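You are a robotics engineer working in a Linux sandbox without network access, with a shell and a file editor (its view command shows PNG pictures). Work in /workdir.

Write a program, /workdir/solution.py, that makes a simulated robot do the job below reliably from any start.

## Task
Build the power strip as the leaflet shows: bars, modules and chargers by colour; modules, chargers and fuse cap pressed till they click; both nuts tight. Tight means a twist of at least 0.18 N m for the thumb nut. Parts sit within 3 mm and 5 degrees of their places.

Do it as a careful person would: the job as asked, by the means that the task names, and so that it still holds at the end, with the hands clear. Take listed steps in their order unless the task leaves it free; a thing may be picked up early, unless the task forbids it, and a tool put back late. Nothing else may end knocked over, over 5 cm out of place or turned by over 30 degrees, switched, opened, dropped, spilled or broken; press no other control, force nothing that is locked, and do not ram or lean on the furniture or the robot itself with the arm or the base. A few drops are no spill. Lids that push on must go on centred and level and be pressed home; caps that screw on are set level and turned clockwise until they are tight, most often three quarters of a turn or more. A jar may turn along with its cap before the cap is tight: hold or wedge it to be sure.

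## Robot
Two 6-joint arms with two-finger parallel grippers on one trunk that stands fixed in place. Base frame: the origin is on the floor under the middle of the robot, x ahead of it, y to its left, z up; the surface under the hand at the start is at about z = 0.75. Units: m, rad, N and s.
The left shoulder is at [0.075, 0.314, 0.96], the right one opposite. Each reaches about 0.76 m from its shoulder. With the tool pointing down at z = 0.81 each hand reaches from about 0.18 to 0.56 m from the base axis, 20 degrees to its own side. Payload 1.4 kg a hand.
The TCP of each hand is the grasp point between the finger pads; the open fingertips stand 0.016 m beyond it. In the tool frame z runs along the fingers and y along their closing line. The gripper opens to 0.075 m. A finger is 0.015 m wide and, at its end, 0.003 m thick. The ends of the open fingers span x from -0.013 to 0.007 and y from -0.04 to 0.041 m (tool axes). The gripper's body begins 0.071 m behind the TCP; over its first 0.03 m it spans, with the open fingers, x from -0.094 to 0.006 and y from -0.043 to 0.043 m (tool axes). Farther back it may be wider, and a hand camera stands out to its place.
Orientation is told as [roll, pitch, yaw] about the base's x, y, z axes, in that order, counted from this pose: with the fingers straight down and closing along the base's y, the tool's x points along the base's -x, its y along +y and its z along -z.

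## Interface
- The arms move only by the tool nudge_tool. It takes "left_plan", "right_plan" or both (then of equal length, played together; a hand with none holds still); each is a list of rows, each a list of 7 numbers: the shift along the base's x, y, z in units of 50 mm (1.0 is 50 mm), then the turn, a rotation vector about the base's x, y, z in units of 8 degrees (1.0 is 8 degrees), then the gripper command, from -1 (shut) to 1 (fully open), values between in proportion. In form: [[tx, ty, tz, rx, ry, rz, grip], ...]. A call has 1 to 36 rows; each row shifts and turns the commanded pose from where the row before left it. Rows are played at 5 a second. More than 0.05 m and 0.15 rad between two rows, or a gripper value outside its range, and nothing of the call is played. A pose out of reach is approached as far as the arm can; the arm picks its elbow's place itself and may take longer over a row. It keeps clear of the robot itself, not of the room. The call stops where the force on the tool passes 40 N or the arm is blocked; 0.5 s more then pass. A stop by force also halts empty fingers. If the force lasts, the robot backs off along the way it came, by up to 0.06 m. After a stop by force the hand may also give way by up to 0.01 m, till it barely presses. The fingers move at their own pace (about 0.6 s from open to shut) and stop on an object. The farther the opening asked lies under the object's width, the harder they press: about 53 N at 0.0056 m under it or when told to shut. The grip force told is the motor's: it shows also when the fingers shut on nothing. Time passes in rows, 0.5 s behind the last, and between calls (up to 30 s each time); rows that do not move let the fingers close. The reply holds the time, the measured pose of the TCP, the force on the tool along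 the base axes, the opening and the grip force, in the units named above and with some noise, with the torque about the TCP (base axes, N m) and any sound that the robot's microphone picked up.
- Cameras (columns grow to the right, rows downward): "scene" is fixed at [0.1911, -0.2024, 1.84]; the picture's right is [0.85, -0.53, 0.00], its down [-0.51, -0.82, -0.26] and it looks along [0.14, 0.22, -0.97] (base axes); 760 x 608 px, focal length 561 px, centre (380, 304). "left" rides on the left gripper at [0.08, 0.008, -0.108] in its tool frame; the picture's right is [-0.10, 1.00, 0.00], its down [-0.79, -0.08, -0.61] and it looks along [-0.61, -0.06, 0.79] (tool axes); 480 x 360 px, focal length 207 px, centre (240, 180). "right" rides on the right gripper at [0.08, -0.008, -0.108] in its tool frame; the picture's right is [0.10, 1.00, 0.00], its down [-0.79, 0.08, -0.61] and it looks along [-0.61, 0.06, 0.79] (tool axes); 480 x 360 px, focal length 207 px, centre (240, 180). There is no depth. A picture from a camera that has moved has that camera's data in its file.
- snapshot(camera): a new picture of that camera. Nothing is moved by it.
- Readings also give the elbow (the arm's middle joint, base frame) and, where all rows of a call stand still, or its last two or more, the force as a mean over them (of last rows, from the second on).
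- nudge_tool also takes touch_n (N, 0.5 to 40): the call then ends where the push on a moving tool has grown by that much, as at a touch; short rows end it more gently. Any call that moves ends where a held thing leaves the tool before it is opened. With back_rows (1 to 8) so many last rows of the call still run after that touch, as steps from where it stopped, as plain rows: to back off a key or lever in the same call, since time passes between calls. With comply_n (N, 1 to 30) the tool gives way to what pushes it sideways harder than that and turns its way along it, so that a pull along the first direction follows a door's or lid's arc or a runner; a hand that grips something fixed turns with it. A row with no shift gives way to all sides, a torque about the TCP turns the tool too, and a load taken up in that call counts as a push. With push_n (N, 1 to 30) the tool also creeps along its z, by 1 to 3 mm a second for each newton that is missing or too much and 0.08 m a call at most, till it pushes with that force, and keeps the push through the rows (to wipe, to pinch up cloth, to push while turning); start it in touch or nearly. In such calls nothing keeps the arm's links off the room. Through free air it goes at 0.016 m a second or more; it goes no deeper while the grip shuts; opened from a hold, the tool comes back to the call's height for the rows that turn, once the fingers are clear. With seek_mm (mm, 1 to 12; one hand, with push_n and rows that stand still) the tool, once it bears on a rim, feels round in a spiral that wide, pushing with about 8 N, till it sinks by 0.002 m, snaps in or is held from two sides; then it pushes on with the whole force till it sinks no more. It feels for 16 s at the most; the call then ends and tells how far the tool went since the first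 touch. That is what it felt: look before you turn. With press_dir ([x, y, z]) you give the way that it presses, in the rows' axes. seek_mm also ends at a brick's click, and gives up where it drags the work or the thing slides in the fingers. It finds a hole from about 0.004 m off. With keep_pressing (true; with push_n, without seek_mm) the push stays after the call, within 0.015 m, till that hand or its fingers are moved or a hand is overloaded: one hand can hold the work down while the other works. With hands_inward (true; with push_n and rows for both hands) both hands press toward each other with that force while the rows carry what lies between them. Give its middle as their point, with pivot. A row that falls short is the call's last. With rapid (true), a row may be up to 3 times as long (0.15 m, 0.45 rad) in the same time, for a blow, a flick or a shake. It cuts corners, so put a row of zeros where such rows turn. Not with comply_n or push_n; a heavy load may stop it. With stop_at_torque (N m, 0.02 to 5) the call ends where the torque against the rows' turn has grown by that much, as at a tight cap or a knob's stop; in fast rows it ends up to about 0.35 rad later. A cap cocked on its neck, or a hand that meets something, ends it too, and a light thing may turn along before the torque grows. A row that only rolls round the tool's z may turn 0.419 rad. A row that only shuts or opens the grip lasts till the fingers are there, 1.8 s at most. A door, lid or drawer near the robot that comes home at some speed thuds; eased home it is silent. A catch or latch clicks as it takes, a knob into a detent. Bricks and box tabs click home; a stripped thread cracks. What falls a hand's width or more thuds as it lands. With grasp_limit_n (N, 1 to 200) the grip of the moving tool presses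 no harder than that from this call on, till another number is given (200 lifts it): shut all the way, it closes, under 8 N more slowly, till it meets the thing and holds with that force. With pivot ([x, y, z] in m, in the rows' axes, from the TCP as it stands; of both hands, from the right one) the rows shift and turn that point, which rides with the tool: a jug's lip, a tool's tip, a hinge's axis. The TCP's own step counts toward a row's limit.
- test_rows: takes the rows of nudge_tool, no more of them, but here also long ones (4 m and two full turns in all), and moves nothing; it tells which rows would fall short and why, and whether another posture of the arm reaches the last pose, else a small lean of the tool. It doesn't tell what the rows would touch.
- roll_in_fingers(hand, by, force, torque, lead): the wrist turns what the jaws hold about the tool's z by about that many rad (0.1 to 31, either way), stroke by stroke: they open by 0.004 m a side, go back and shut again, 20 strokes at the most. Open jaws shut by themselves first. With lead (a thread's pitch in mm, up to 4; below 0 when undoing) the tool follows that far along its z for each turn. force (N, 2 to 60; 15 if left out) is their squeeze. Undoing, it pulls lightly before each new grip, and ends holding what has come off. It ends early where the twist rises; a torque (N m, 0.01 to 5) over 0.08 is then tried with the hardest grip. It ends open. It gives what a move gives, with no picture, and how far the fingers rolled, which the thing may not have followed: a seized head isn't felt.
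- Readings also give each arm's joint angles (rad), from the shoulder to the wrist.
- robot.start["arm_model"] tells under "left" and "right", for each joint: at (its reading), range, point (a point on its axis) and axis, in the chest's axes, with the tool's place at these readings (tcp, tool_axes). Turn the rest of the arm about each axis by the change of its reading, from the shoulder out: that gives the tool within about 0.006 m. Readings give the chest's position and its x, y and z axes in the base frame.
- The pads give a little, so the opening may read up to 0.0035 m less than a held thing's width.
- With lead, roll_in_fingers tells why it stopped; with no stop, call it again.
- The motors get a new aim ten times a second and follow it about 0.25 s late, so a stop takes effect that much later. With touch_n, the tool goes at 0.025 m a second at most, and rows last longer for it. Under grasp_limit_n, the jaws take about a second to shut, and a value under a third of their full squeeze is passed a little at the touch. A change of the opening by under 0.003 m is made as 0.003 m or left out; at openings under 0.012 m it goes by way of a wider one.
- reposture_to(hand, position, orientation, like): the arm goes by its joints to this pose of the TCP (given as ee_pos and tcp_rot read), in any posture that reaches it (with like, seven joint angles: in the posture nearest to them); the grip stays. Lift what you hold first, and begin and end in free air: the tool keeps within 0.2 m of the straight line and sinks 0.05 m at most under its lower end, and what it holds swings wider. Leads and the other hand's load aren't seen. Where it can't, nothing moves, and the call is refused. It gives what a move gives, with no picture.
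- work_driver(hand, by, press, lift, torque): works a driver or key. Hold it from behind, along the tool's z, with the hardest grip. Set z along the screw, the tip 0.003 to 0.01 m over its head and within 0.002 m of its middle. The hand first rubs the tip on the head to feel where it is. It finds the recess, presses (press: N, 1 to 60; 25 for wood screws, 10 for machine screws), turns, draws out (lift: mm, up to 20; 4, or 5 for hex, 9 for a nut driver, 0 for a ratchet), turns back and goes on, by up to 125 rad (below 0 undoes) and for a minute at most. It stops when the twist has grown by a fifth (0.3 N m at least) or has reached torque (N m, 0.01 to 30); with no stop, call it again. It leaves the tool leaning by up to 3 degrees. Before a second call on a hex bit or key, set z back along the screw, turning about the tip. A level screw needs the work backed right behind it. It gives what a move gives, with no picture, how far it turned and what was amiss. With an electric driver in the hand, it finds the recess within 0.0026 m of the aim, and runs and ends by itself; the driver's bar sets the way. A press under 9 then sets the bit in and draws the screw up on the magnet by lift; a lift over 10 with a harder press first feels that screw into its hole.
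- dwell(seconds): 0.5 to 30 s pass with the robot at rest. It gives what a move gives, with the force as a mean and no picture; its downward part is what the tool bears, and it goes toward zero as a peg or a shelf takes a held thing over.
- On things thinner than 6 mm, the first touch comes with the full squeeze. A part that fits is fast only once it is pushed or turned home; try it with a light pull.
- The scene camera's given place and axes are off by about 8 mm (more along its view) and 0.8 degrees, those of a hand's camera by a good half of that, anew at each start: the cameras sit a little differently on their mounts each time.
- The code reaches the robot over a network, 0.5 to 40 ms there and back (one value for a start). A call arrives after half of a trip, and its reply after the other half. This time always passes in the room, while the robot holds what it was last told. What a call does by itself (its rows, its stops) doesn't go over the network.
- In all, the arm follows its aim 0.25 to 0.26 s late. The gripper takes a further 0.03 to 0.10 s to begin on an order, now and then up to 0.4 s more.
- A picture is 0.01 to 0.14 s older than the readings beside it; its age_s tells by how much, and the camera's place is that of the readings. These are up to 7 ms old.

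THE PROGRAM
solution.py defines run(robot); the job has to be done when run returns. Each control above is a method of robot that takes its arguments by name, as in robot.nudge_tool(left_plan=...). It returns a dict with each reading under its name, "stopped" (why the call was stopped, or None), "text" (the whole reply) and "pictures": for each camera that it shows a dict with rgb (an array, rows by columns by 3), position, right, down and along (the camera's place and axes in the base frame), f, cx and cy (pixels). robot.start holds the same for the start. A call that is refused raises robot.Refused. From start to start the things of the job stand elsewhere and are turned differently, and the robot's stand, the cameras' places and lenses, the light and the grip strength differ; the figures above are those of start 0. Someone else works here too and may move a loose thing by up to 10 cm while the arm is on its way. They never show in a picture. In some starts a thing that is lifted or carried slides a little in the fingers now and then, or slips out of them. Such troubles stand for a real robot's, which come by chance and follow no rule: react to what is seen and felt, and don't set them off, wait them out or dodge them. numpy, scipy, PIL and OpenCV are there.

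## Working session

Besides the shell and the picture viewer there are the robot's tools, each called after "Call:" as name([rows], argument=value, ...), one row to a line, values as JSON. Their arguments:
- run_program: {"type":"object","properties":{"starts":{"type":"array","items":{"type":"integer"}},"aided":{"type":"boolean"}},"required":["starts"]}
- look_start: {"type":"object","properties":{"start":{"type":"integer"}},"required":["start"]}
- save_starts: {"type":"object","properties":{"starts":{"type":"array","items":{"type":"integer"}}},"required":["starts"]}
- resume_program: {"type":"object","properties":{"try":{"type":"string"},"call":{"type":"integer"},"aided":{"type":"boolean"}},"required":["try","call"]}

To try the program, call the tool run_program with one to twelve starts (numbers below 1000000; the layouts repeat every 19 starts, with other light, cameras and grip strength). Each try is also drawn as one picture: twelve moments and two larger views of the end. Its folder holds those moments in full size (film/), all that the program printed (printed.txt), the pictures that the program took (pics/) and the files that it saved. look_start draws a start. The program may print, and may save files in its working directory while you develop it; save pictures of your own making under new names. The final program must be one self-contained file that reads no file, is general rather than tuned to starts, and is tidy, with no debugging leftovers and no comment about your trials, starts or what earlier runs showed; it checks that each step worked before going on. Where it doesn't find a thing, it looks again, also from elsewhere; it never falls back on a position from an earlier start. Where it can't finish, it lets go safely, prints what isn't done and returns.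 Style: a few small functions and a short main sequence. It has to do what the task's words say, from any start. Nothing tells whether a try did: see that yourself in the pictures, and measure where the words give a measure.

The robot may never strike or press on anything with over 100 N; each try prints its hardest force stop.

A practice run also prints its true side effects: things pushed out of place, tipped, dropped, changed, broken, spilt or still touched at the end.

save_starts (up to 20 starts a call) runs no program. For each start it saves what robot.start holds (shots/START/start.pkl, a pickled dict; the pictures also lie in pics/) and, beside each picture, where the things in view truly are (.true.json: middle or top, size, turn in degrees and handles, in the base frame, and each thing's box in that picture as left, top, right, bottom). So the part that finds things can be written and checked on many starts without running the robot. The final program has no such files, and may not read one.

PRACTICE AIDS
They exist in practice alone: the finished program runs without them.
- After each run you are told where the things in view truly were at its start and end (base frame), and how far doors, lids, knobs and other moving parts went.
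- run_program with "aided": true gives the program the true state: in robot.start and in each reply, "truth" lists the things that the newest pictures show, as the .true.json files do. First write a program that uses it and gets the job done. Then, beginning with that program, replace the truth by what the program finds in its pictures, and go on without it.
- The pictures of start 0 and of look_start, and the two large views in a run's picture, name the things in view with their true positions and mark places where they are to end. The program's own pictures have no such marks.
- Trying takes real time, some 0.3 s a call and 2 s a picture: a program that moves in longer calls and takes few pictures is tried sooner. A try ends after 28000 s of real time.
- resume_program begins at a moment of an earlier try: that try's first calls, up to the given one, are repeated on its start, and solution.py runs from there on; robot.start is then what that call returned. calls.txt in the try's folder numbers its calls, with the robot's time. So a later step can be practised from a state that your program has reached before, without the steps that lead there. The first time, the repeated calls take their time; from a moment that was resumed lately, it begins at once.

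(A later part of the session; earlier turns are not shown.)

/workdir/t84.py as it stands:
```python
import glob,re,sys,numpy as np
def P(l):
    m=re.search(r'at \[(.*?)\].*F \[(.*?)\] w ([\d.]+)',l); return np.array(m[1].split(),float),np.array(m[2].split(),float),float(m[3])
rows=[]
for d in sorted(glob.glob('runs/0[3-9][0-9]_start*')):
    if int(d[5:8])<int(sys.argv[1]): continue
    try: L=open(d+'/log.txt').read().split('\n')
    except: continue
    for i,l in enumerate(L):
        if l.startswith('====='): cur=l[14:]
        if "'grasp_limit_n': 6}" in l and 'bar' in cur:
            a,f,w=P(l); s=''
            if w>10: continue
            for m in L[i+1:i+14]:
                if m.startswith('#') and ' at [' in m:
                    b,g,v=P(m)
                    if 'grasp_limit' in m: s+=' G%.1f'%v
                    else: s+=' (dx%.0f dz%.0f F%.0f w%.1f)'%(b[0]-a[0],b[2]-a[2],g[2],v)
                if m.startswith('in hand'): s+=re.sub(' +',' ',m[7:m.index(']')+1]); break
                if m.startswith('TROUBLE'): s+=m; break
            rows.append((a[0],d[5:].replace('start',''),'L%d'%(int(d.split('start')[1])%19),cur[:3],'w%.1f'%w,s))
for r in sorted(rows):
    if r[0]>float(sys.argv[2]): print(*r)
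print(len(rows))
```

```bash
cd /workdir && cat src/i_plan.py src/g_motion.py src/y_job.py src/z_final.py src/z_main.py
```

```text
# ---------------------------------------------------------------- planning

def box_points(low, high, spacing):
    points = np.stack(np.meshgrid(*[np.linspace(a, b, int((b - a) / spacing) + 2) for a, b in zip(low, high)]), -1)
    return points[((points == low) | (points == high)).any(-1)] * MM


def finger_points():
    rows = [[z] + [np.interp(z, FINGER_LEVELS[:, 0], column) for column in FINGER_LEVELS.T[1:]] for z in np.arange(16, -66, -4.5)]
    return np.array([(x, side * y, z) for z, far, close, *faces in rows for y in faces for side in ENDS
                     for x in np.linspace(far, close, int((close - far) / 6) + 2)]) * MM


# The robot's chest, with as much of the space under it as a hand rises when it lifts a part.
CHEST_LOW, CHEST_HIGH = np.array([(-0.163, -0.45, 0.78), (0.163, 0.45, 0.88)])
SIGHT_LINE = np.linspace((80, 0, -108), (0, 0, 16), 16) * MM
FINGER_POINTS = finger_points()
BULK_POINTS = np.vstack([box_points((-94, -46, -101), (6, 46, -69), 13), box_points((-80, -36, -210), (-8, 36, -101), 25),
                         box_points((-94, -43, -66), (-80, 43, -54), 15),
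                         apply(shifted(80, 0, -108) @ turned(Y, -37.6), box_points((-22, -31, -30), (7, 31, 2), 13))])


def fingers_at(opening):
    return FINGER_POINTS + np.sign(FINGER_POINTS) * Y * opening / 2


def body_room(places):
    """How far these points stay from the robot's chest and shoulders."""
    return min(np.maximum(CHEST_LOW - places, places - CHEST_HIGH).max(1).min(), size(np.abs(places[:, :2]) - (0.06, 0.3)).min() - 0.055)


def overhang(places):
    """How far these points have to move ahead to be well in front of the robot's chest."""
    return ((CHEST_HIGH[0] + 0.025 - places[..., 0]) * (np.abs(places) < CHEST_HIGH + 0.02).all(-1)).max(-1)


class Relief:
    """The heights of all known things over the table, in cells of a millimetre."""

    def __init__(self, world, without=()):
        heights = np.full((900, 1500), TABLE, np.float32)
        solids = [apply(part.where(), solid) for part in world.parts if part not in without for solid in part.shape.solids]
        solids += [apply(part.homes[0], STAND) for part in world.parts if part.fitted and part.kind in ("deck", "plate")]
        for solid in sorted(solids, key=lambda solid: solid[:, 2].max()):
            cv2.fillConvexPoly(heights, cv2.convexHull(self.cells(solid)[:, ::-1].copy()), solid[:, 2].max())
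        self.heights = {0: heights}

    def cells(self, points):
        return np.clip((points[..., :2] - GRID[0, 0]) / MM + 0.5, 0, [899, 1499]).astype(np.int32)

    def room(self, poses, points, margin):
        """How high the points stay, at each pose, over whatever lies within the margin (mm) of them."""
        if margin not in self.heights:
            self.heights[margin] = cv2.dilate(self.heights[0], cv2.getStructuringElement(cv2.MORPH_ELLIPSE, (2 * margin + 1,) * 2))
        if len(poses) > 500:
            return np.concatenate([self.room(half, points, margin) for half in np.array_split(poses, 2)])
        places = apply_each(poses, points)
        cells = self.cells(places)
        return (places[..., 2] - self.heights[margin][cells[..., 0], cells[..., 1]]).min(1)


# How each kind is gripped: the closing line as a turn of the part's y, the width, the middle of the pads and a cost.
HOLDS = {
    "bar": [(np.eye(4), 3, (0, 0, z), cost) for z, cost in ((3, 0), (5, 1), (7, 2.5))]
    + [(turned(X, -90), 18, (0, y, 0), cost) for y, cost in ((3, -0.9), (5.5, -0.5), (7.5, 0.5), (8.5, 1.5), (9.5, 2.5))],
    "deck": [(np.eye(4), 56, (0, 0, z), cost) for z, cost in ((2, 0), (5, 1))]
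    + [(turned(Z, 90), 5, (0, y, z), 2 * z - 22 + abs(y) / 20) for y in (-10, 0, 10) for z in (14, 15.5)],
    "plate": [(np.eye(4), 58, (0, 0, z), cost) for z, cost in ((2, 0), (5, 1), (9, 20))]
    + [(turned(Z, 90), 8.7, (0, 0, z), cost) for z, cost in ((4, 3), (7, 12), (9, 20))],
    "module": [(turned(Z, yaw), 40, (0, 0, z), cost) for yaw in (0, 90) for z, cost in ((22, 0), (25, 1))],
    "block": [(turned(Z, yaw), width, (0, 0, z), cost) for yaw, width in ((0, 56), (90, 34)) for z, cost in ((13, 0), (16, 0.5))],
    "nut": [(turned(Z, 11.25 * k), (28.6, 28, 26.4, 28)[k % 4], (0, 0, z), cost + (3, 4, 0, 4)[k % 4])
            for k in range(16) for z, cost in ((12, 0), (15, 0.5), (19, 3))],
    "fuse": [(turned(Z, yaw), 6.3, (0, 0, 29), 0) for yaw in range(0, 180, 20)] + [(np.eye(4), 6.3, (-x, 0, 31), x) for x in (6, 7, 8)],
    "cap": [(turned(Z, yaw), 20.3, (0, 0, z), cost) for yaw in range(0, 180, 15) for z, cost in ((16, 0), (21, 1))],
    "charger": [(turned(Z, yaw), width, (x, 0, z), abs(z - 28) / 8 + abs(x) / 4) for yaw, width in ((0, 33), (90, 22))
                for z in (10, 19, 28, 37) for x in ((0,) if yaw else (-8, -4, 0, 4, 8))]
    + [(turned(X, 90), 44, (x, 0, 22), 4) for x in (-13, 13)]}
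# The holds for parts that have to be turned upright; the last of each kind only serves to free a wedged part.
FALLEN_HOLDS = {
    "module": [(turned(Z, yaw), 44, (0, 0, z), cost) for yaw in (0, 90) for z, cost in ((8, 0), (4, 1))] + [(turned(X, 90), 30, (0, 0, 15), 0)],
    "block": [(turned(Z, yaw), width, (0, 0, 10), 0) for yaw, width in ((0, 56), (90, 34))] + [(turned(X, 90), 20, (0, 0, 10), 0)],
    "nut": [(turned(Z, yaw), 26.4, (0, 0, z), 0) for yaw in np.arange(22.5, 180, 45) for z in (5, 11)] + [(turned(X, 90), 17, (0, 0, 8.5), 0)],
    "cap": [(turned(Z, yaw), 20.3, (0, 0, z), 0) for yaw in range(0, 180, 10) for z in (9, 15)] + [(turned(X, 90), 24, (0, 0, 12), 0)]}
PAD, BAR_HEIGHT = shifted(0, 0, 8), 18 * MM
# How much wider than a part the fingers may open, each with the room (mm) that they then need.
GAPES = ((14 * MM, 4), (9 * MM, 2), (5 * MM, 1))


class Grasps:
    """All ways to hold a part: the tool's pose in its frame, the width between the fingers, and a cost.

    A bar taken with the hand leaning sideways tips to lie flat between the pads, so it is then held otherwise than taken."""

    def __init__(self, part, alongs=None):
        alongs = alongs or {"bar": range(-64, 65, 32), "plate": (-50, 0, 50)}.get(part.kind, (0,))
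        rolls = {"bar": range(-10, 11) if part.tipped() else range(-42, 43, 3), "deck": range(-9, 10, 3), "plate": (-6, 0, 6)}.get(part.kind, (0,))
        pitches = range(-42, 43, 6) if part.long else range(-175, 181, 5) if part.kind == "charger" or tilt(part.where()) > 35 else range(-42, 61, 3)
        shorts = {"nut": (0, 5), "cap": (0, 5), "module": (0, -10)}.get(part.kind, (0,))
        holds = (FALLEN_HOLDS if part.fallen() else HOLDS)[part.kind]
        hands, rows = np.array([turned(Y, -pitch) @ DOWN @ inv(PAD) for pitch in pitches]), []
        for (line, width, middle, cost), along, flip, roll, short in product(holds, alongs, (0, 180), rolls, shorts):
            pads = shifted(along) @ shifted(*middle) @ line @ turned(Z, flip) @ shifted(-short)
            pinch = shifted(z=(1 - middle[2]) / 2 * (width == 3))
            taken = pads @ pinch @ turned(X, roll) @ inv(pinch) @ hands
            cost += abs(along) * (1 + cost) / 25 + 1.5 * abs(short) + abs(roll) * (3 if width == 18 else 0.5)
            rows += zip(taken, pads @ hands if width == 3 else taken, repeat(width * MM), cost + np.abs(pitches) * (width == 18))
        self.taken, self.held, self.widths, self.costs = map(np.array, zip(*rows))


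def raised(poses, height):
    poses = np.array(poses)
    poses[..., 2, 3] += height
    return poses


def reach_costs(arm, hands, lift=0.045, spare=False):
    """The cost of working at each of these tool poses; infinite beyond the arm's reach. Spare reach lets a hand follow a bar that swings."""
    q, above = arm.joints_for(hands), arm.joints_for(raised(hands, lift))
    room = np.minimum(joint_room(q), joint_room(above))
    lean, stretch = np.arccos(np.clip(-hands[..., 2, 2], -1, 1)), np.maximum(45 * DEG - q[..., 2], 0)
    cost = (lean / (30 * DEG)) ** 2 + 2 * np.maximum(1 - room / (20 * DEG), 0) ** 2 + 0.1 * q[..., 5] ** 2 + (stretch / (6 * DEG)) ** 2
    cost += spare * np.interp(q[..., 2], [45 * DEG, 60 * DEG], [1.5, 0])
    return np.where((room > 2 * DEG) & (lean < 62 * DEG) & (q[..., 0] * arm.side > -1.15) & (q[..., 1] > 0), cost, np.inf)


def crowd_costs(relief, hands, widths):
    """The cost of the open hand's nearness to other things; infinite where it would touch them."""
    costs = np.interp(relief.room(hands, BULK_POINTS, 7), [0, 5 * MM, 18 * MM], [18, 3, 0], np.inf)
    for width in np.unique(widths):
        chosen = np.flatnonzero((widths == width) & np.isfinite(costs))
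        costs[chosen] += np.select([relief.room(hands[chosen], fingers_at(width + gape), margin) > 0.7 * MM for gape, margin in GAPES],
                                   [0, 0.5, 2], np.inf)
        for index in chosen[hands[chosen, 0, 3] < 0.35]:
            room = body_room(apply(hands[index], np.vstack([fingers_at(width + 0.014), BULK_POINTS])))
            costs[index] += np.interp(room, [2 * MM, 14 * MM, 28 * MM], [40, 8, 0], np.inf) + 100 * overhang(apply(hands[index], SIGHT_LINE))
    return costs


def hand_costs(arms, relief, hands, width, lift=0.0):
    """For each arm, the cost of having the hand at each of these poses."""
    costs = np.array([reach_costs(arm, hands, lift) for arm in arms])
    open_ = np.isfinite(costs).any(0)
    costs[:, open_] += crowd_costs(relief, hands[open_], np.full(open_.sum(), width))
    return costs


def cheapest_way(world, part, grasps, goals, stops):
    """The cheapest chain of carries from where a part lies to a goal, by way of the stops.

    Gives its first carry: the arm, the grasp, and the number of the goal or stop at which it ends."""
    places, relief = np.array([part.where(), *goals, *stops]), Relief(world, [part])
    holds = [grasps.taken] + [grasps.held] * (len(places) - 1)
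    needs = [(1, 0.015)] + [(2, 0.045, part.kind == "bar" and not part.tipped())] * len(goals) + [(1, 0.03)] * len(stops)
    costs = np.array([[weight * reach_costs(arm, place @ hold, *need) + (np.inf if arm.held else grasps.costs / 2) for arm in world.arms]
                      for place, hold, (weight, *need) in zip(places, holds, needs)], np.float32)
    costs[0] += 5 * sum(size((places[0] @ grasps.taken - failed)[:, :3, :3]).max(1) < 0.25 for failed in part.failed)
    checked = set()
    while True:
        reached, carries = np.r_[0, np.full(len(places) - 1, np.inf)], {0: []}
        for _ in range(3):
            taken = reached[:, None, None] + costs
            total = (taken.min(0) + costs).reshape(len(places), -1) + 3 * (1 + len(part.homes))
            for end in np.flatnonzero(total.min(1) < reached):
                arm, grasp = divmod(total[end].argmin(), len(grasps.held))
                start = taken[:, arm, grasp].argmin()
                reached[end], carries[end] = total[end].min(), carries[start] + [(arm, grasp, end)]
        goal = 1 + reached[1:1 + len(goals)].argmin()
        if goal not in carries:
            if part.parent not in world.arms:
                part.stuck += 1
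                world.forget(part)
            raise Trouble("no hand can bring it to its place")
        fresh = {0, *[end for _, _, end in carries[goal]]} - checked
        if not fresh:
            arm, grasp, end = carries[goal][0]
            note("way", part.name, reached[goal], [(int(a), int(g), int(e)) for a, g, e in carries[goal]], len(goals), len(checked))  #D
            return world.arms[arm], (grasps.taken[grasp], grasps.held[grasp], grasps.widths[grasp]), end - 1
        for index in fresh:
            open_ = np.flatnonzero(np.isfinite(costs[index]).any(0))
            costs[index][:, open_] += crowd_costs(relief, places[index] @ holds[index][open_], grasps.widths[open_])
        checked |= fresh


def route(world, arm, T):
    """Readings along the lowest way to a tool pose that passes clear over everything, and in front of the robot's chest."""
    relief, goal = Relief(world, [arm.held]), arm.joints_for(T)
    load = [apply(arm.held.local, arm.held.shape.points[::5])] if arm.held else []
    points = np.vstack([fingers_at(max(arm.width, arm.opening))[::3], BULK_POINTS, *load])
    count = int(np.abs((goal - arm.q) * [2, 2, 2, 1.3, 1.3, 1]).max() / (0.08 if arm.held else 0.12)) + 1
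    level = np.array([arm.where(q) for q in np.linspace(arm.q, goal, count + 1)])
    level[:, 0, 3] += overhang(apply_each(level, points))
    needed = np.maximum((0.035 if arm.held and arm.held.long else 0.018) - relief.room(level, points, 18), 0)
    lifts = np.minimum(np.maximum.accumulate(needed), np.maximum.accumulate(needed[::-1])[::-1])
    poses = np.array([arm.where(), level[0], *raised(level, lifts), level[-1], arm.where(goal)])
    joints = arm.joints_for(poses[1:][np.abs(np.diff(poses, axis=0)).max((1, 2)) > 2 * MM][:-1])
    joints[:, 3:] = np.clip(joints, JOINT_LOW + 0.02, JOINT_HIGH - 0.02)[:, 3:]
    note("route", arm.name, count, lifts.max(), relief.room(np.array([arm.where(q) for q in [*joints, goal]]), points, 4).min())  #D
    return [*joints, goal]


# ---------------------------------------------------------------- moving

# The upward force (N) beyond which a hand surely bears on something.
BEARING = 5


class Trouble(Exception):
    """A step did not work."""


def lerp(start, end, stride, swing=6 * DEG):
    """Poses along the straight way, without its start."""
    step = gap(end, start)
    count = int(max(1, np.ceil(size(step[:3]) / stride), np.ceil(size(step[3:]) / swing)))
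    return [moved(start, step * (k + 1) / count) for k in range(count)]


class Rig:
    """The robot together with what is known of its surroundings."""

    def __init__(self, robot):
        self.robot, self.world = robot, World(robot.start)
        self.arms, self.chassis, self.blank = self.world.arms, self.world.add("chassis"), self.world.saved()
        self.heard, self.kit, self.spots = "", [], []

    def other(self, arm):
        return self.arms[arm.side > 0]

    def send(self, arm, steps, **options):
        grip = float(np.clip(2 * arm.opening / OPEN - 1, -1, 1))
        rows = [[*map(float, (step / doubt(50, 8)).round(5)), grip] for step in steps]
        try:
            reply = self.robot.nudge_tool(**{arm.name + "_plan": rows}, **options)
        except self.robot.Refused as refusal:
            arm.aim = arm.felt_aim()
            raise Trouble(f"a move was refused: {refusal}")
        self.world.read(reply)
        self.heard += reply["text"]
        return reply

    def play(self, arm, aims, rest=1, **options):
        """Sends the arm's aim through these poses, then rests for some rows. Gives why it stopped early, if it did."""
        steps = [gap(b, a) for a, b in zip([arm.aim] + aims, aims)] + [np.zeros(6)] * rest
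        arm.aim = ([arm.aim] + aims)[-1]
        for first in range(0, len(steps), 36):
            reply = self.send(arm, steps[first:first + 36], **options)
            if reply["stopped"] or "out of reach" in reply["text"]:
                self.send(arm, [np.zeros(6)] * 2)
                arm.aim, arm.trim = arm.felt_aim(), np.zeros(6)
                break
        played(arm, steps, options, reply)  #D
        other = self.other(arm)
        if "meet the other arm" in reply["text"] and not other.held:
            self.line(other, moved(other.where(), Y * other.side * 0.03))
        return reply["stopped"]

    def follow(self, arm, joints, rest=1, press=0.0, twist=0.0, learn=0.5, **stop):
        """Moves through these joint angles, aiming ahead by what friction takes, a downward push (N) and a clockwise twist (N m).

        Tells whether it was stopped, which is only to be expected while it pushes."""
        aims, way, strain = [arm.aim], 0, arm.strain(np.r_[-press * Z, -twist * Z])
        for before, q in zip([arm.q, *joints], joints):
            way = np.clip(way + (q - before) / (0.5 * FRICTION), -1, 1)
            aims += lerp(aims[-1], moved(forward(arm.side, q + way * FRICTION + strain), arm.trim), 0.012 if press else 0.049, 0.149)
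        stopped = self.play(arm, aims[1:], rest, **stop)
        if stopped and press <= 0:
            raise Trouble("the arm was stopped")
        if arm.force[2] < BEARING:
            arm.trim = np.clip(arm.trim + learn * gap(forward(arm.side, joints[-1]), arm.reading), -doubt(20, 5), doubt(20, 5))
        return bool(stopped)

    def line(self, arm, T, stride=0.012, **options):
        self.follow(arm, arm.joints_for(lerp(arm.where(), T, stride)), **options)

    def ease(self, arm):
        """Takes back the push of a hand that bears on something, and tells whether it did."""
        bears = arm.force[2] > BEARING
        if bears:
            self.follow(arm, [arm.q], learn=0)
        return bears

    def reach(self, arm, T, tolerance=0.8 * MM):
        """Moves straight to a pose, and corrects what is left."""
        for allowed in tolerance * np.array([1, 1, 1, 1.3, 1.7, 2.5]):
            if size(gap(T, arm.where()) * [1, 1, 0.5, 0.05, 0.05, 0.05]) < allowed:
                return
            self.line(arm, T)
            note("  miss", gap(arm.where(), T))  #D
            if self.ease(arm) and size(gap(T, arm.where())[:3]) > tolerance:
                break
        raise Trouble("the hand cannot get there")

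    def swing(self, arm, T, rest=1):
        """Moves by the joints."""
        goal = arm.joints_for(T)
        count = int(np.abs((goal - arm.q) * [2, 2, 2, 1.3, 1.3, 1]).max() / 0.12) + 1
        self.follow(arm, np.linspace(arm.q, goal, count + 1)[1:], rest)

    def grip(self, arm, opening, squeeze=200):
        arm.opening = opening
        self.play(arm, [], 2, grasp_limit_n=squeeze)

    def view(self, arm):
        picture = self.robot.snapshot(camera=arm.name)["pictures"][arm.name]
        shot(self, arm, picture)  #D
        return View(picture, arm, self.world.postures())


# ---------------------------------------------------------------- the job

ATTEMPTS = 8


def leaflet_steps(rig):
    """Each part with its places, in the leaflet's order; parts of one kind go from left to right."""
    leftward, steps = np.sign(rig.chassis.where()[1, 0]), []
    for kind in FITS:
        parts = sorted([part for part in rig.kit if part.kind == kind], key=lambda part: -part.where()[1, 3] * (kind != "bar"))
        ends = (leftward, -leftward) if kind in ("block", "nut") else repeat(0)
        steps += sorted(zip(parts, map(seats, parts, ends)), key=lambda step: -leftward * step[1][0][0, 3])
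    return steps


def install(rig, part, places):
    """Does what is still to be done for one part: find it, fetch it, fit it and, if it is a nut, tighten it."""
    if part not in rig.world.parts:
        find_again(rig, part)
    if part.stuck > 1:
        part.stuck = 1
        drag(rig, part)
    if not (part.fitted and size(offset(rig, part, part.seat)[:2]) < 5 * MM):
        if part.parent not in rig.arms:
            part.seat = fetch(rig, part, places)
        fit(rig, part.parent, part, part.seat)
    if part.kind == "nut":
        tighten(rig, part)


def install_next(rig, steps):
    """Does the next step. A part that no hand could take waits till the others of its kind are out of its way."""
    steps.sort(key=lambda step: (list(FITS).index(step[0].kind), step[0].stuck > 0))
    part, places = steps[0]
    part.failed or note("===== install", part.name)  #D
    try:
        install(rig, part, places)
    except Trouble as trouble:
        part.failed.append(part.taken)
        raise Trouble(f"{part.name}: {trouble}")
    steps.pop(0)
    keep(part.name, rig)  #D


def attempt(rig, step, *details):
    """Tries a step till it has worked, and tells whether it did."""
    for _ in range(ATTEMPTS):
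        try:
            free_hands(rig)
            step(rig, *details)
            return True
        except Trouble as trouble:
            print(trouble)
            note("TROUBLE", trouble); keep("trouble", rig)  #D
    return False


def withdraw(rig):
    free_hands(rig, for_good=True)
    for arm in sorted(rig.arms, key=lambda arm: -arm.where()[2, 3]):
        park(rig, arm)


def run(robot):
    rig = Rig(robot)
    steps = leaflet_steps(rig) if attempt(rig, take_stock) else []
    if steps and all(attempt(rig, install_next, steps) for _ in range(len(steps))):
        print("The power strip is built.")
    else:
        print("Not done:", ", ".join(part.name for part, _ in steps) or "the whole power strip")
    if not attempt(rig, withdraw):
        print("Not done: the hands are not clear")
def run(robot):
    robot = Spy(robot)
    try:
        if _STATE: rig, = revive(robot, _STATE)
        else:
            rig = Rig(robot); assert attempt(rig, take_stock); rig.steps = leaflet_steps(rig); keep('stock', rig); note('MISSING', [p.name for p in rig.kit if p not in rig.world.parts])
        while rig.steps and attempt(rig, install_next, rig.steps): pass
        attempt(rig, withdraw)
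        print('left', len(rig.steps), rig.steps[:1] and rig.steps[0][0].name)
    except Exception as e:
        import traceback; note(traceback.format_exc()); print('EXC', repr(e)[:200])
```

```bash
cd /workdir && export OMP_NUM_THREADS=1; python3 t84.py 39 620 | head -60; cat exp/m_green.py; cat st; cat sm
```

```text
627.2 039_144 L11 gre w2.8  (dx-3 dz24 F-2 w2.8) G2.2 [ 0. 0. -1.1 0.2 0.5 0.2]
628.0 055_220 L11 gre w2.8  (dx-4 dz23 F-2 w2.9) G2.3 [ 2.1 -0.1 -0.2 0.3 0.7 0.2]
630.1 045_206 L16 gre w3.8  (dx-1 dz9 F-3 w3.4) (dx4 dz38 F-1 w2.9) (dx3 dz36 F-1 w2.9) G2.1 [-0.7 0.2 -1.1 0.7 0.1 -0.6]
630.2 044_168 L16 gre w3.6  (dx-4 dz23 F-3 w2.9) G2.2 [-0.1 0.2 -1.3 0.7 0.1 -0.5]
630.3 054_225 L16 gre w3.6  (dx-4 dz15 F-2 w2.9) (dx4 dz40 F-1 w2.9) (dx2 dz38 F-1 w2.9) G2.3 [-1.7 -0.1 -0.4 0.5 -1. 0.1]
636.4 055_218 L9 gre w2.8  (dx-2 dz28 F-1 w2.9) G2.2 [-0.9 0. -0.4 0.9 0.2 -0.4]
637.0 044_161 L9 gre w2.7  (dx-5 dz24 F-0 w2.7) G2.7 [ 0.2 0.1 1. -0.2 -0.3 0.1]
637.1 047_218 L9 gre w2.5  (dx-2 dz22 F-0 w2.9) G2.2 [-0.1 0. -1.5 0.7 0. -0.2]
637.2 039_142 L9 gre w2.9  (dx-4 dz25 F-1 w2.9) G2.3 [-0.8 0.1 -0.8 0.8 0.3 -0.2]
637.3 042_199 L9 gre w2.9  (dx-3 dz26 F-2 w2.9) G2.2 [-1. -0. -1.9 0. -0.2 0.1]
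640.2 055_191 L1 bro w3.4  (dx-4 dz20 F-1 w3.0) G2.3 [-2.9 0.6 0.9 0.3 2.6 -0.4]
642.3 055_208 L18 bro w3.5  (dx-4 dz20 F-1 w2.9) G2.2 [-1.8 -0.1 1.6 -0.2 2.3 0.1]
642.5 041_153 L1 bro w3.4  (dx-2 dz30 F-1 w2.9) G2.3 [-2.3 -0.1 1.1 -0. 0.1 -0.2]
642.8 042_195 L5 bro w3.6  (dx-4 dz21 F-1 w2.9) G2.2 [-1.7 0.4 2.6 -0.1 2.7 -0.1]
643.0 044_153 L1 bro w3.6  (dx-5 dz23 F-1 w2.9) G2.3 [ 0.4 -0.2 0.8 0. 0.3 -0.2]
643.4 055_214 L5 bro w3.4  (dx-3 dz21 F-0 w3.0) G2.3 [-2.2 0.9 3.1 0.1 2. -0.2]
643.5 042_191 L1 bro w3.4  (dx-4 dz22 F-1 w3.0) G2.3 [-0.9 0.7 0.3 -1.5 2. -0.2]
643.5 047_214 L5 bro w4.4  (dx-4 dz24 F-1 w3.4) G2.3 [-1. 1. 1.8 0.2 2.9 -0.4]
643.8 039_170 L18 bro w3.4  (dx-4 dz23 F-2 w2.9) G2.1 [-0.5 0.2 2.2 0.1 0.8 -0.5]
643.8 047_210 L1 bro w3.4  (dx-4 dz20 F-1 w3.0) G2.3 [-2.7 0.5 1.2 -0.9 1.8 -0.2]
644.3 054_229 L1 bro w3.5  (dx-3 dz20 F-2 w2.9) G2.3 [-1.4 0.3 0.9 -0.8 1.6 -0.1]
645.2 039_151 L18 bro w3.4  (dx-4 dz22 F-1 w3.0) G2.3 [-2.7 0.5 2.6 -1.9 2.4 0.2]
646.5 045_208 L18 bro w3.0  (dx-3 dz16 F-1 w2.9) G2.1 [-2.5 0.3 1.4 0.1 -0.6 -0.4]
646.9 054_227 L18 bro w3.2  (dx-3 dz19 F-1 w2.9) G2.2 [-1.5 0.3 1. -1.3 1.3 -0. ]
657.5 054_229 L1 gre w2.9  (dx-3 dz23 F-1 w2.9) G2.3 [-2.4 -0.4 1.4 0.9 0.3 -0.2]
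671.1 041_162 L10 gre w2.6  (dx-3 dz23 F-1 w2.6) G2.6 [ 0.5 0.1 -1.4 0. 0.1 0. ]
672.2 045_201 L11 bro w2.5  (dx-5 dz22 F-2 w2.5) G2.5 [-2.5 -0.2 0.6 0. -0.6 0.5]
672.3 039_143 L10 gre w2.8  (dx-5 dz22 F-1 w2.8) G2.2 [ 1. 0.2 -0.7 -0. 0.1 0. ]
672.5 054_220 L11 bro w2.5  (dx-4 dz21 F-1 w2.5) G2.5 [-0.3 0.1 1.7 0.4 -0.8 0.3]
672.5 055_191 L1 gre w5.3  (dx-4 dz12 F-3 w4.9) (dx14 dz52 F0 w0.0)TROUBLE green bar: the arm was stopped
672.7 044_162 L10 gre w2.6  (dx-3 dz25 F-1 w2.6) G2.6 [ 1.3 0. -0.3 -0. 0.2 0. ]
673.0 047_219 L10 gre w2.9  (dx-4 dz22 F-1 w2.9) G2.2 [ 1.2 0.1 0.1 0.1 0.3 -0. ]
673.5 045_200 L10 gre w3.0  (dx-3 dz24 F-1 w3.0) G2.4 [ 0.8 0.1 -0.3 -0.1 -1.6 0. ]
673.8 039_144 L11 bro w2.8  (dx-3 dz21 F-1 w2.8) G2.2 [-0.2 -0.1 -0.3 0.1 -0.9 0.2]
673.9 044_153 L1 gre w5.2  (dx-4 dz13 F-1 w4.7) (dx2 dz37 F-2 w4.4) (dx-2 dz34 F-1 w3.9) G2.3 [-1.4 0.2 1.9 0.1 2.5 0.1]
674.0 041_153 L1 gre w6.0  (dx-3 dz26 F-0 w0.0)TROUBLE green bar the arm was stopped
674.0 055_220 L11 bro w2.8  (dx-3 dz22 F-1 w2.8) G2.3 [-1. 0.2 -1.1 0.4 -0.2 -0.1]
674.3 041_153 L1 gre w5.7  (dx-4 dz18 F-1 w2.9) G2.1 [-0.7 0.3 -0.4 0.6 1.2 -0.1]
674.3 054_229 L1 gre w5.8  (dx-5 dz18 F-1 w3.2) G2.3 [-0.2 0.6 2.9 0.7 1.8 -0.6]
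675.1 042_191 L1 gre w5.3  (dx-4 dz15 F-2 w4.6) (dx5 dz40 F-1 w3.0) (dx0 dz34 F-0 w3.0) G2.3 [-0.8 1.1 1. -0.7 3.6 -0.4]
675.2 042_195 L5 gre w5.9  (dx-4 dz19 F-2 w4.8) G3.1 [-1.4 -0.6 2.2 3.3 1.7 -1.3]
675.7 055_214 L5 gre w5.3  (dx-4 dz22 F-0 w4.2) G2.3 [-1.1 1.2 3.4 0.5 1.2 -0.8]
675.8 047_214 L5 gre w5.3  (dx-5 dz19 F-2 w4.4) G2.1 [-0.1 1.1 3.6 0.9 1.9 -1.1]
676.1 044_153 L1 gre w6.0  (dx-2 dz24 F0 w0.0)TROUBLE green bar the arm was stopped
677.1 047_210 L1 gre w6.1  (dx-3 dz12 F-2 w5.3) (dx11 dz50 F-1 w2.7) (dx10 dz49 F-0 w2.7) G2.3 [-1.5 1.3 3.5 -1.5 3.6 0.1]
700.0 054_227 L18 gre w2.9  (dx-2 dz24 F-2 w2.9) G2.2 [-1.9 0.1 1. 0.4 -0. -0.1]
700.3 045_208 L18 gre w2.9  (dx-4 dz22 F-1 w2.9) G2.2 [-2.3 -0.7 1.7 0.9 -0.2 0.1]
702.1 055_208 L18 gre w2.9  (dx-4 dz22 F-1 w2.9) G2.2 [-1.2 -0.8 1.8 1. -1. -0.1]
702.2 039_170 L18 gre w2.6  (dx-6 dz20 F-1 w2.6) G2.6 [-0.2 -0.5 2.8 0.5 -0.6 0.1]
704.3 039_151 L18 gre w2.7  (dx-6 dz21 F-0 w2.7) G2.7 [ 1.7 0. 1.5 -0.1 -1.2 -0.2]
93
def run(robot):
    robot = Spy(robot)
    try:
        rig = Rig(robot); assert attempt(rig, take_stock); rig.steps = leaflet_steps(rig)
        rig.steps = [s for s in rig.steps if s[0].name == 'green bar']; keep('stock', rig)
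        print(attempt(rig, install_next, rig.steps))
    except Exception as e:
        import traceback; note(traceback.format_exc()); print('EXC', repr(e)[:200])
    __import__('sys').stdout.flush(); __import__('sys').tracebacklimit = 0; raise SystemError('experiment')
#!/bin/bash
# st RUN 'start regex' nlines [exclude] [width]
sed -n "/$2/,\$p" /workdir/runs/$1*/log.txt | grep -v -E "${4:-^see|shot|miss|route|KEEP}" | head -${3:-40} | sed -E "s/'size': \[[^]]*\], //; s/, 'foot_top_z': \[[^]]*\]//; s/'centre': //; s/ +/ /g; s/\[ /[/g; s/'grasp_limit_n'/G/; s/; the commanded pose is now the measured one//" | cut -c1-${5:-200}
#!/usr/bin/env python3
# summary of runs: sm RUN
import sys,glob,re
for d in sorted(glob.glob('/workdir/runs/%s*'%sys.argv[1]),key=lambda d:int(d.split('start')[1])):
    s=int(d.split('start')[1]); out=''; n=0; b=0
    try: L=open(d+'/log.txt').read().split('\n')
    except: print(d,'no log'); continue
    for l in L:
        if l.startswith('====='): w=l.split(); out+=' '+('T' if w[1]=='tighten' else (w[2][:3] if len(w)>3 else '')+w[-1][:2].upper()); b=0
        elif l.startswith('  off') and 'True' in l: b+=1
        elif l.startswith('PRESSED'): w=l.split(); out+=(':h%d'%b if b else '')+(':s'+w[2] if w[1]=='True' else ':NOSNAP' if int(w[2])>33 else ''); b=0
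        elif l.startswith('PLACED'):
            v=[float(x) for x in l[l.index('[')+1:l.index(']')].split()]
            if 'False' in l: out+=':unseen'
            elif max(map(abs,v[:3]))>2.5 or max(map(abs,v[3:]))>4: out+=':'+re.sub(' +',' ',l[l.index('['):])
        elif l.startswith('TIGHT'): out+=':'+'/'.join(l.split()[1:])
        elif l.startswith('TROUBLE'): out+=' <<'+l[8:]+'>>'; b=0
        elif l.startswith('MISSING') and '[]' not in l: out+=l
        elif l.startswith('#'):
            n=l.split()[0]
            if 'heard' in l and 'snap' not in l: out+=' {%s %s}'%(n,l[l.index('heard'):][:40])
            if 'stopped' in l and 'torque grew' not in l: out+=' {%s %s}'%(n,l[l.index('stopped'):][15:90])
        elif 'Error' in l: out+=' '+l
    print('== %d L%d %s:'%(s,s%19,n)+out)
```

```bash
cd /workdir && export OMP_NUM_THREADS=1; ./st 055_start191 'install green bar' 40 '^see|route|KEEP' 260; ./st 055_start214 'install green bar' 30 '^see|route|KEEP' 260; cat t18.py
```

```text
===== install green bar
way green bar 22.3396 [(0, 4242, 3)] 4 2
#95 161.0 r 14 at [261.6 -478.2 950. ] lag [-4.6 -0.6 1.3] F [1.4 -0.9 -0.1] w 20.1
#96 163.4 l 9 at [659.9 241.6 820.2] lag [1.5 -1.1 -2.5] F [-2. 0.2 -0.1] w 28.1
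#97 shot 46 left
#98 164.9 l 4 at [665.6 241.6 800.4] lag [0.9 -1.3 -3.9] F [-2.2 -0.3 -0.1] w 17.5
 miss [1.9 1.5 3.3 -0.2 -0.4 0.2]
#99 165.9 l 2 at [663.1 238.9 797.4] lag [-0.9 -0.4 -5.2] F [0.6 0.2 0.1] w 17.5
 miss [-0.6 -1.2 0.2 -0. 0.2 -0.2]
#100 shot 47 left
#101 167.0 l 2 at [663.4 239.5 797.1] lag [1.4 1. 1.3] F [1.4 -0.6 0. ] w 17.5
 miss [-0.1 -0.7 -0.1 -0. 0.2 -0.1]
#102 168.1 l 3 at [671.4 238.9 775.7] lag [2.5 1.4 -2.7] F [-1.4 0.3 -0.1] w 17.5
 miss [-0.5 -1.7 0.5 -0.2 -0.1 -0.1]
#103 169.3 l 3 at [671. 238.9 771.8] lag [-6.3 1.7 -18.5] F [-2.6 0.8 3.1] w 17.1
#104 shot 48 left
 TRUE green bar est [680.1 170.1 761.5] 93.1 true {[0.679, 0.164, 0.761], 'yaw': -87.0, 'tilt': 0}
#105 171.7 l 2 {G: 6} at [672.5 239.3 770.1] lag [-7.3 1. -16.7] F [-2.1 0.4 2.9] w 5.3
#106 173.7 l 7 at [668.7 240.1 781.9] lag [5.7 -1.3 22. ] F [-2.2 -0.4 -3.2] w 4.9
#108 175.3 l 5 at [686.2 237.5 821.8] lag [-1.5 0.7 -2.7] F [-0.8 -0.2 0.3] w 0.0 stopped in row 5 (left hand): the held thing left the tool
TROUBLE green bar: the arm was stopped
#109 177.4 l 2 {G: 200} at [686.1 237.5 821.8] lag [-1.4 0.7 -2.7] F [-0.4 0.2 0.2] w 14.8
#110 178.9 l 5 at [669.1 236.2 864.3] lag [-2.7 -0.7 -0.3] F [2.1 0.2 0.5] w 14.8
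#111 182.5 l 15 at [516.9 239.8 924.5] lag [-2.7 1.8 -2.5] F [3.6 -0.5 0.2] w 74.9
#112 shot 49 left
#113 184.8 l 8 at [564.1 385.9 936. ] lag [-1.8 3.9 -5.5] F [-3.7 -0.6 -1.2] w 74.9 felt [3.9 -3.5 10.6 1. -1.4 0.6]
#114 shot 50 left
#115 188.2 l 14 at [453.1 81.8 944.8] lag [-2.8 1.6 -1. ] F [1.1 -0.6 -0.1] w 74.9
#116 shot 51 left
#117 191.4 l 13 at [388.6 267.8 928.5] lag [1.3 0.2 -3.6] F [1.5 -0.4 0.5] w 74.9
#118 shot 52 left
discover green bar [0.39, 0.21, 0.19, 0.14, 0.1]
discover green bar [0.81, 0.12, 0.12, 0.12, 0.09]
discover green bar [0.81, 0.12, 0.11, 0.11, 0.1]
guess green bar [694.3 168.3 761. ] [-0. -0.4 0.9] 0.5466
guess green bar [694.3 168.3 761. ] [-0. -0.4 0.9] 0.6495
guess green bar [694.3 168.3 761. ] [-0. -0.4 0.9] 0.3825
guess green bar [702.5 175. 760.5] [0. 0. 1.] 0.5941
guess green bar [702.5 175. 751.6] [0. 1. 0.] 0.6719
guess green bar [717.5 172.5 760.5] [0. 0. 1.] 0.6076
===== install green bar
way green bar 28.1617 [(0, 4259, 3)] 4 2
#99 163.8 r 13 at [261.3 -480.9 948.8] lag [-3.4 0.9 0.5] F [0.3 -0.4 0.5] w 19.9
#100 166.0 l 8 at [661.2 183. 815.3] lag [0.3 1.6 -1.6] F [-3.5 -0.1 0.1] w 28.3
#101 shot 48 left
#102 167.4 l 3 at [665. 184. 796.9] lag [-0.3 -0.2 -2.2] F [-4.9 -0.1 1.1] w 17.3
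 miss [-0.6 -0.4 0.5 -0.1 -0. -0. ]
#103 shot 49 left
#104 168.9 l 4 at [675. 183.9 775.8] lag [-0.4 0.9 -3.4] F [-1.5 -0.9 0.3] w 17.3
 miss [-0.6 -1. 1.8 -0. 0.2 -0.1]
#105 170.0 l 3 at [674.4 183.3 772.7] lag [-4.5 0.8 -19.2] F [-5.7 0.8 3.4] w 17.3 felt [-10.3 4.3 -4.3 0.6 2.8 0.6]
#106 shot 50 left
 TRUE green bar est [683.7 112. 761.7] 92.8 true {[0.679, 0.114, 0.761], 'yaw': -87.0, 'tilt': 0}
#107 172.5 l 2 {G: 6} at [675.7 184.3 770.3] lag [-5.3 0.1 -17.6] F [-1.2 0.9 3.6] w 5.3 felt [-10.8 5.7 -7.8 0.7 3.1 1.4]
#108 174.4 l 7 at [671.8 184.1 792.5] lag [4.5 -0.8 12.4] F [-0.5 0.2 -0.2] w 4.2 felt [-3.7 0.9 -11.1 0.2 1.3 0.3]
#109 175.3 l 2 {G: 200} at [667.2 184.4 790.7] lag [9.2 -0.8 13.9] F [-2.7 0.3 -0.8] w 2.3 felt [-6.3 3.7 -9.7 0.3 2.6 1.5]
#110 shot 51 left
 TRUE green bar est [677.2 111.5 779.5] 94.8 true {[0.673, 0.113, 0.77], 'yaw': -85.0, 'tilt': 20}
in hand [-1.1 1.2 3.4 0.5 1.2 -0.8] 0.0023
#111 179.2 l 15 at [534.5 -5.3 817.7] lag [-0.3 -3.6 -0.4] F [0.4 -0.2 -0.2] w 2.1
#112 182.8 r 15 at [541.8 -302. 891.1] lag [1.1 0.3 -2.5] F [-1.8 0.2 -0.1] w 19.9
#113 shot 52 right
#114 shot 53 left
#115 shot 54 left
#116 shot 55 right
#117 184.9 l 3 at [535.1 -9.6 806.8] lag [0.3 -1.1 0.7] F [-0.1 -0.3 -0.8] w 2.1
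 off 40.8 [1.4 -2.5 25.1 -0.2 0.3 -0.2] [0. -0.] False [-0.1 -0.3 -0.8]
#118 shot 56 left
#119 shot 57 right
#120 186.5 l 3 at [536.6 -7.4 801.3] lag [0.8 -1.3 0.9] F [0.8 0.7 -1.1] w 2.1
# offline planner over stored worlds: t18.py [layouts] ; env K=regex of names to show always
from t11 import *
import glob,sys,os,re
WAY=[]
S.note=lambda *a:WAY.append(a)
def cw(*a):
    try: return cheapest_way(*a)
    except Trouble: return None
def desc(arm,h):
    q=arm.joints_for(h)/DEG
    return 'ln%d r%d e%d w%d'%(np.arccos(-h[2,2])/DEG,round(np.arcsin(h[2,1])/DEG),q[2],q[5])
def one(f):
    out=[]
    w,views,tr=pickle.load(open(f,'rb')); ch=w.parts[0]; out.append('L%d'%(int(f[-6:-4])%19))
    for p in w.parts: p.__dict__={**Part(p.name).__dict__,**p.__dict__}; p.shape=SHAPES[p.name]
    fh=[p for p in w.parts if p.name=='fuse holder']
    if fh and not [p for p in w.parts if p.name=='fuse']: w.put(w.add('fuse'),None,fh[0].where()@shifted(z=3),doubt(1,1))
    class rig: world=w; chassis=ch; kit=w.parts[1:]; spots=[p.where()[:2,3] for p in w.parts if p.kind in('module','block')]
    for part,Se in leaflet_steps(rig):
        name=part.name
        t=time.time(); G=Grasps(part); goals=[ch.where()@s for s in Se]
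        if re.search(os.environ.get('ONLY','.'),name):
          st=free_stops(rig,part)
          if part.kind=='bar' and part.tipped():
            T=part.where(); G=Grasps(part,[45*np.sign(T[1,0])]); goals=[pose([0.35,-0.06,0.87])@turned(Z,-50)@turned(Y,-45)@turned(Z,90*np.sign(T[1,0])-heading(T[:3,0]))@pose(axes=T[:3,:3])]
          WAY.clear(); way=cw(w,part,G,goals,st); cost=way and WAY[0][2]
          if way:
            pl=[part.where(),*goals,*st]; at=0; s=''
            for a,g,e in WAY[0][3]:
                arm=w.arms[a]; s+=' | %s w%d %s %s -> %s'%(arm.name[0],G.widths[g]*1e3,((G.held[g]@PAD)[:3,3]*1e3).round().astype(int).tolist(),desc(arm,pl[at]@(G.held if at else G.taken)[g]),desc(arm,pl[e]@G.held[g])); at=e
            if cost>8+6*len(WAY[0][3]) or (part.long and cost>float(os.environ.get("C",7))): out.append('  %s %.1f %s'%(name,cost,s))
          else: out.append('  NONE %s %s'%(name,part.where()[:3,3]*1e3))
        part.homes,part.fitted=[part.where()],True; part.parent,part.local=ch,Se[0]
    return '\n'.join(out)
from multiprocessing import Pool
fs=[f for f in sorted(glob.glob('/tmp/w_*.pkl')) if len(sys.argv)==1 or str(int(f[-6:-4])%19) in sys.argv]
for o in map(one,fs): print(o,flush=True)
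```

Call:
look_start(start=1)

```text
clock: 0.0
left_ee_pos: [0.2831, 0.4292, 0.9714]
left_tcp_rot: [0.014, 0.002, 0.003]
left_ft_force: [0.1, 0.3, 1.0]
left_ft_torque: [0.03, -0.01, 0.01]
left_gripper_width: 0.075
left_grip_force: 0.1
left_joint angles: [-0.443, 0.091, 0.0, 1.766, 1.281, 1.583, -0.44]
left_elbow: [0.0999, 0.319, 1.2228]
right_ee_pos: [0.2813, -0.1792, 1.0252]
right_tcp_rot: [0.003, 0.004, 0.0]
right_ft_force: [0.2, -1.6, -0.3]
right_ft_torque: [-0.01, 0.03, 0.02]
right_gripper_width: 0.075
right_grip_force: 0.0
right_joint angles: [0.424, 0.089, 0.0, 1.555, 1.499, 1.566, 0.426]
right_elbow: [0.0991, -0.2819, 1.2229]
chest position: [-0.0002, -0.0, 0.9601]
chest axes: [[1.0, -0.0002, 0.0], [0.0002, 1.0, 0.0], [0.0, 0.0, 1.0]]
pictures: runs/056_start1/pics/000_scene.png, runs/056_start1/pics/000_right.png, runs/056_start1/pics/000_left.png
```

View /workdir/runs/056_start1/pics/000_scene.png

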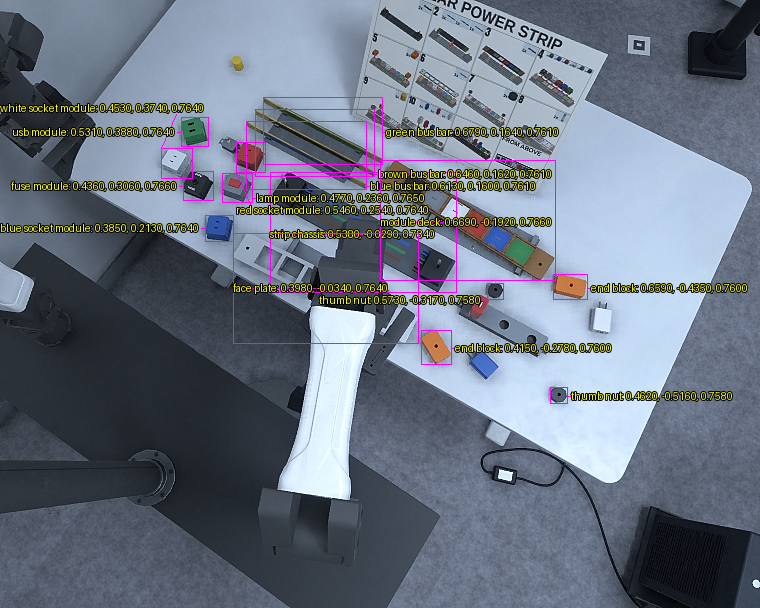

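```bash
cd /workdir && export OMP_NUM_THREADS=1; ls /tmp/w_*.pkl | wc -l; C=0 ONLY='bar' timeout 550 python3 t18.py 1 5 10 11 18 16 9; python3 sh.py 055_start191 48 -n -s 2 2>&1 | tail -2
```

```text
10
L5
  brown bar 22.0  | l w3 [64, 0, 3] ln45 r18 e43 w-79 -> ln41 r0 e58 w-51
  green bar 29.4  | l w3 [64, 0, 3] ln48 r27 e43 w-79 -> ln41 r0 e48 w-52
  blue bar 27.4  | l w3 [64, 0, 3] ln42 r9 e42 w-78 -> ln41 r0 e35 w-53
L9
  brown bar 8.6  | l w3 [0, 0, 3] ln14 r9 e43 w-79 -> ln12 r0 e62 w-56
  green bar 14.2  | l w3 [0, 0, 3] ln28 r15 e40 w-83 -> ln24 r0 e69 w-59
  blue bar 5.9  | l w3 [0, 0, 3] ln24 r0 e46 w-82 -> ln24 r0 e60 w-60
L10
  brown bar 6.8  | l w3 [0, 0, 3] ln5 r-6 e42 w88 -> ln0 r0 e69 w-57
  green bar 17.1  | l w3 [0, 0, 3] ln24 r24 e41 w-90 -> ln0 r0 e61 w-58
  blue bar 4.3  | l w3 [0, 0, 3] ln5 r0 e49 w-83 -> ln6 r0 e58 w-61
L11
  brown bar 22.7  | l w3 [0, 0, 5] ln37 r30 e43 w-71 -> ln23 r0 e60 w-46
  green bar 12.9  | l w3 [0, 0, 3] ln32 r12 e46 w-66 -> ln29 r0 e61 w-47
  blue bar 8.4  | l w3 [64, 0, 3] ln23 r0 e53 w-79 -> ln23 r0 e61 w-55
L18
  brown bar 15.8  | l w3 [64, 0, 3] ln27 r15 e46 w-83 -> ln23 r0 e59 w-58
  green bar 26.4  | l w3 [64, 0, 3] ln39 r27 e45 w-82 -> ln29 r0 e56 w-60
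  blue bar 15.3  | l w3 [64, 0, 3] ln36 r6 e46 w-86 -> ln35 r0 e52 w-61
```

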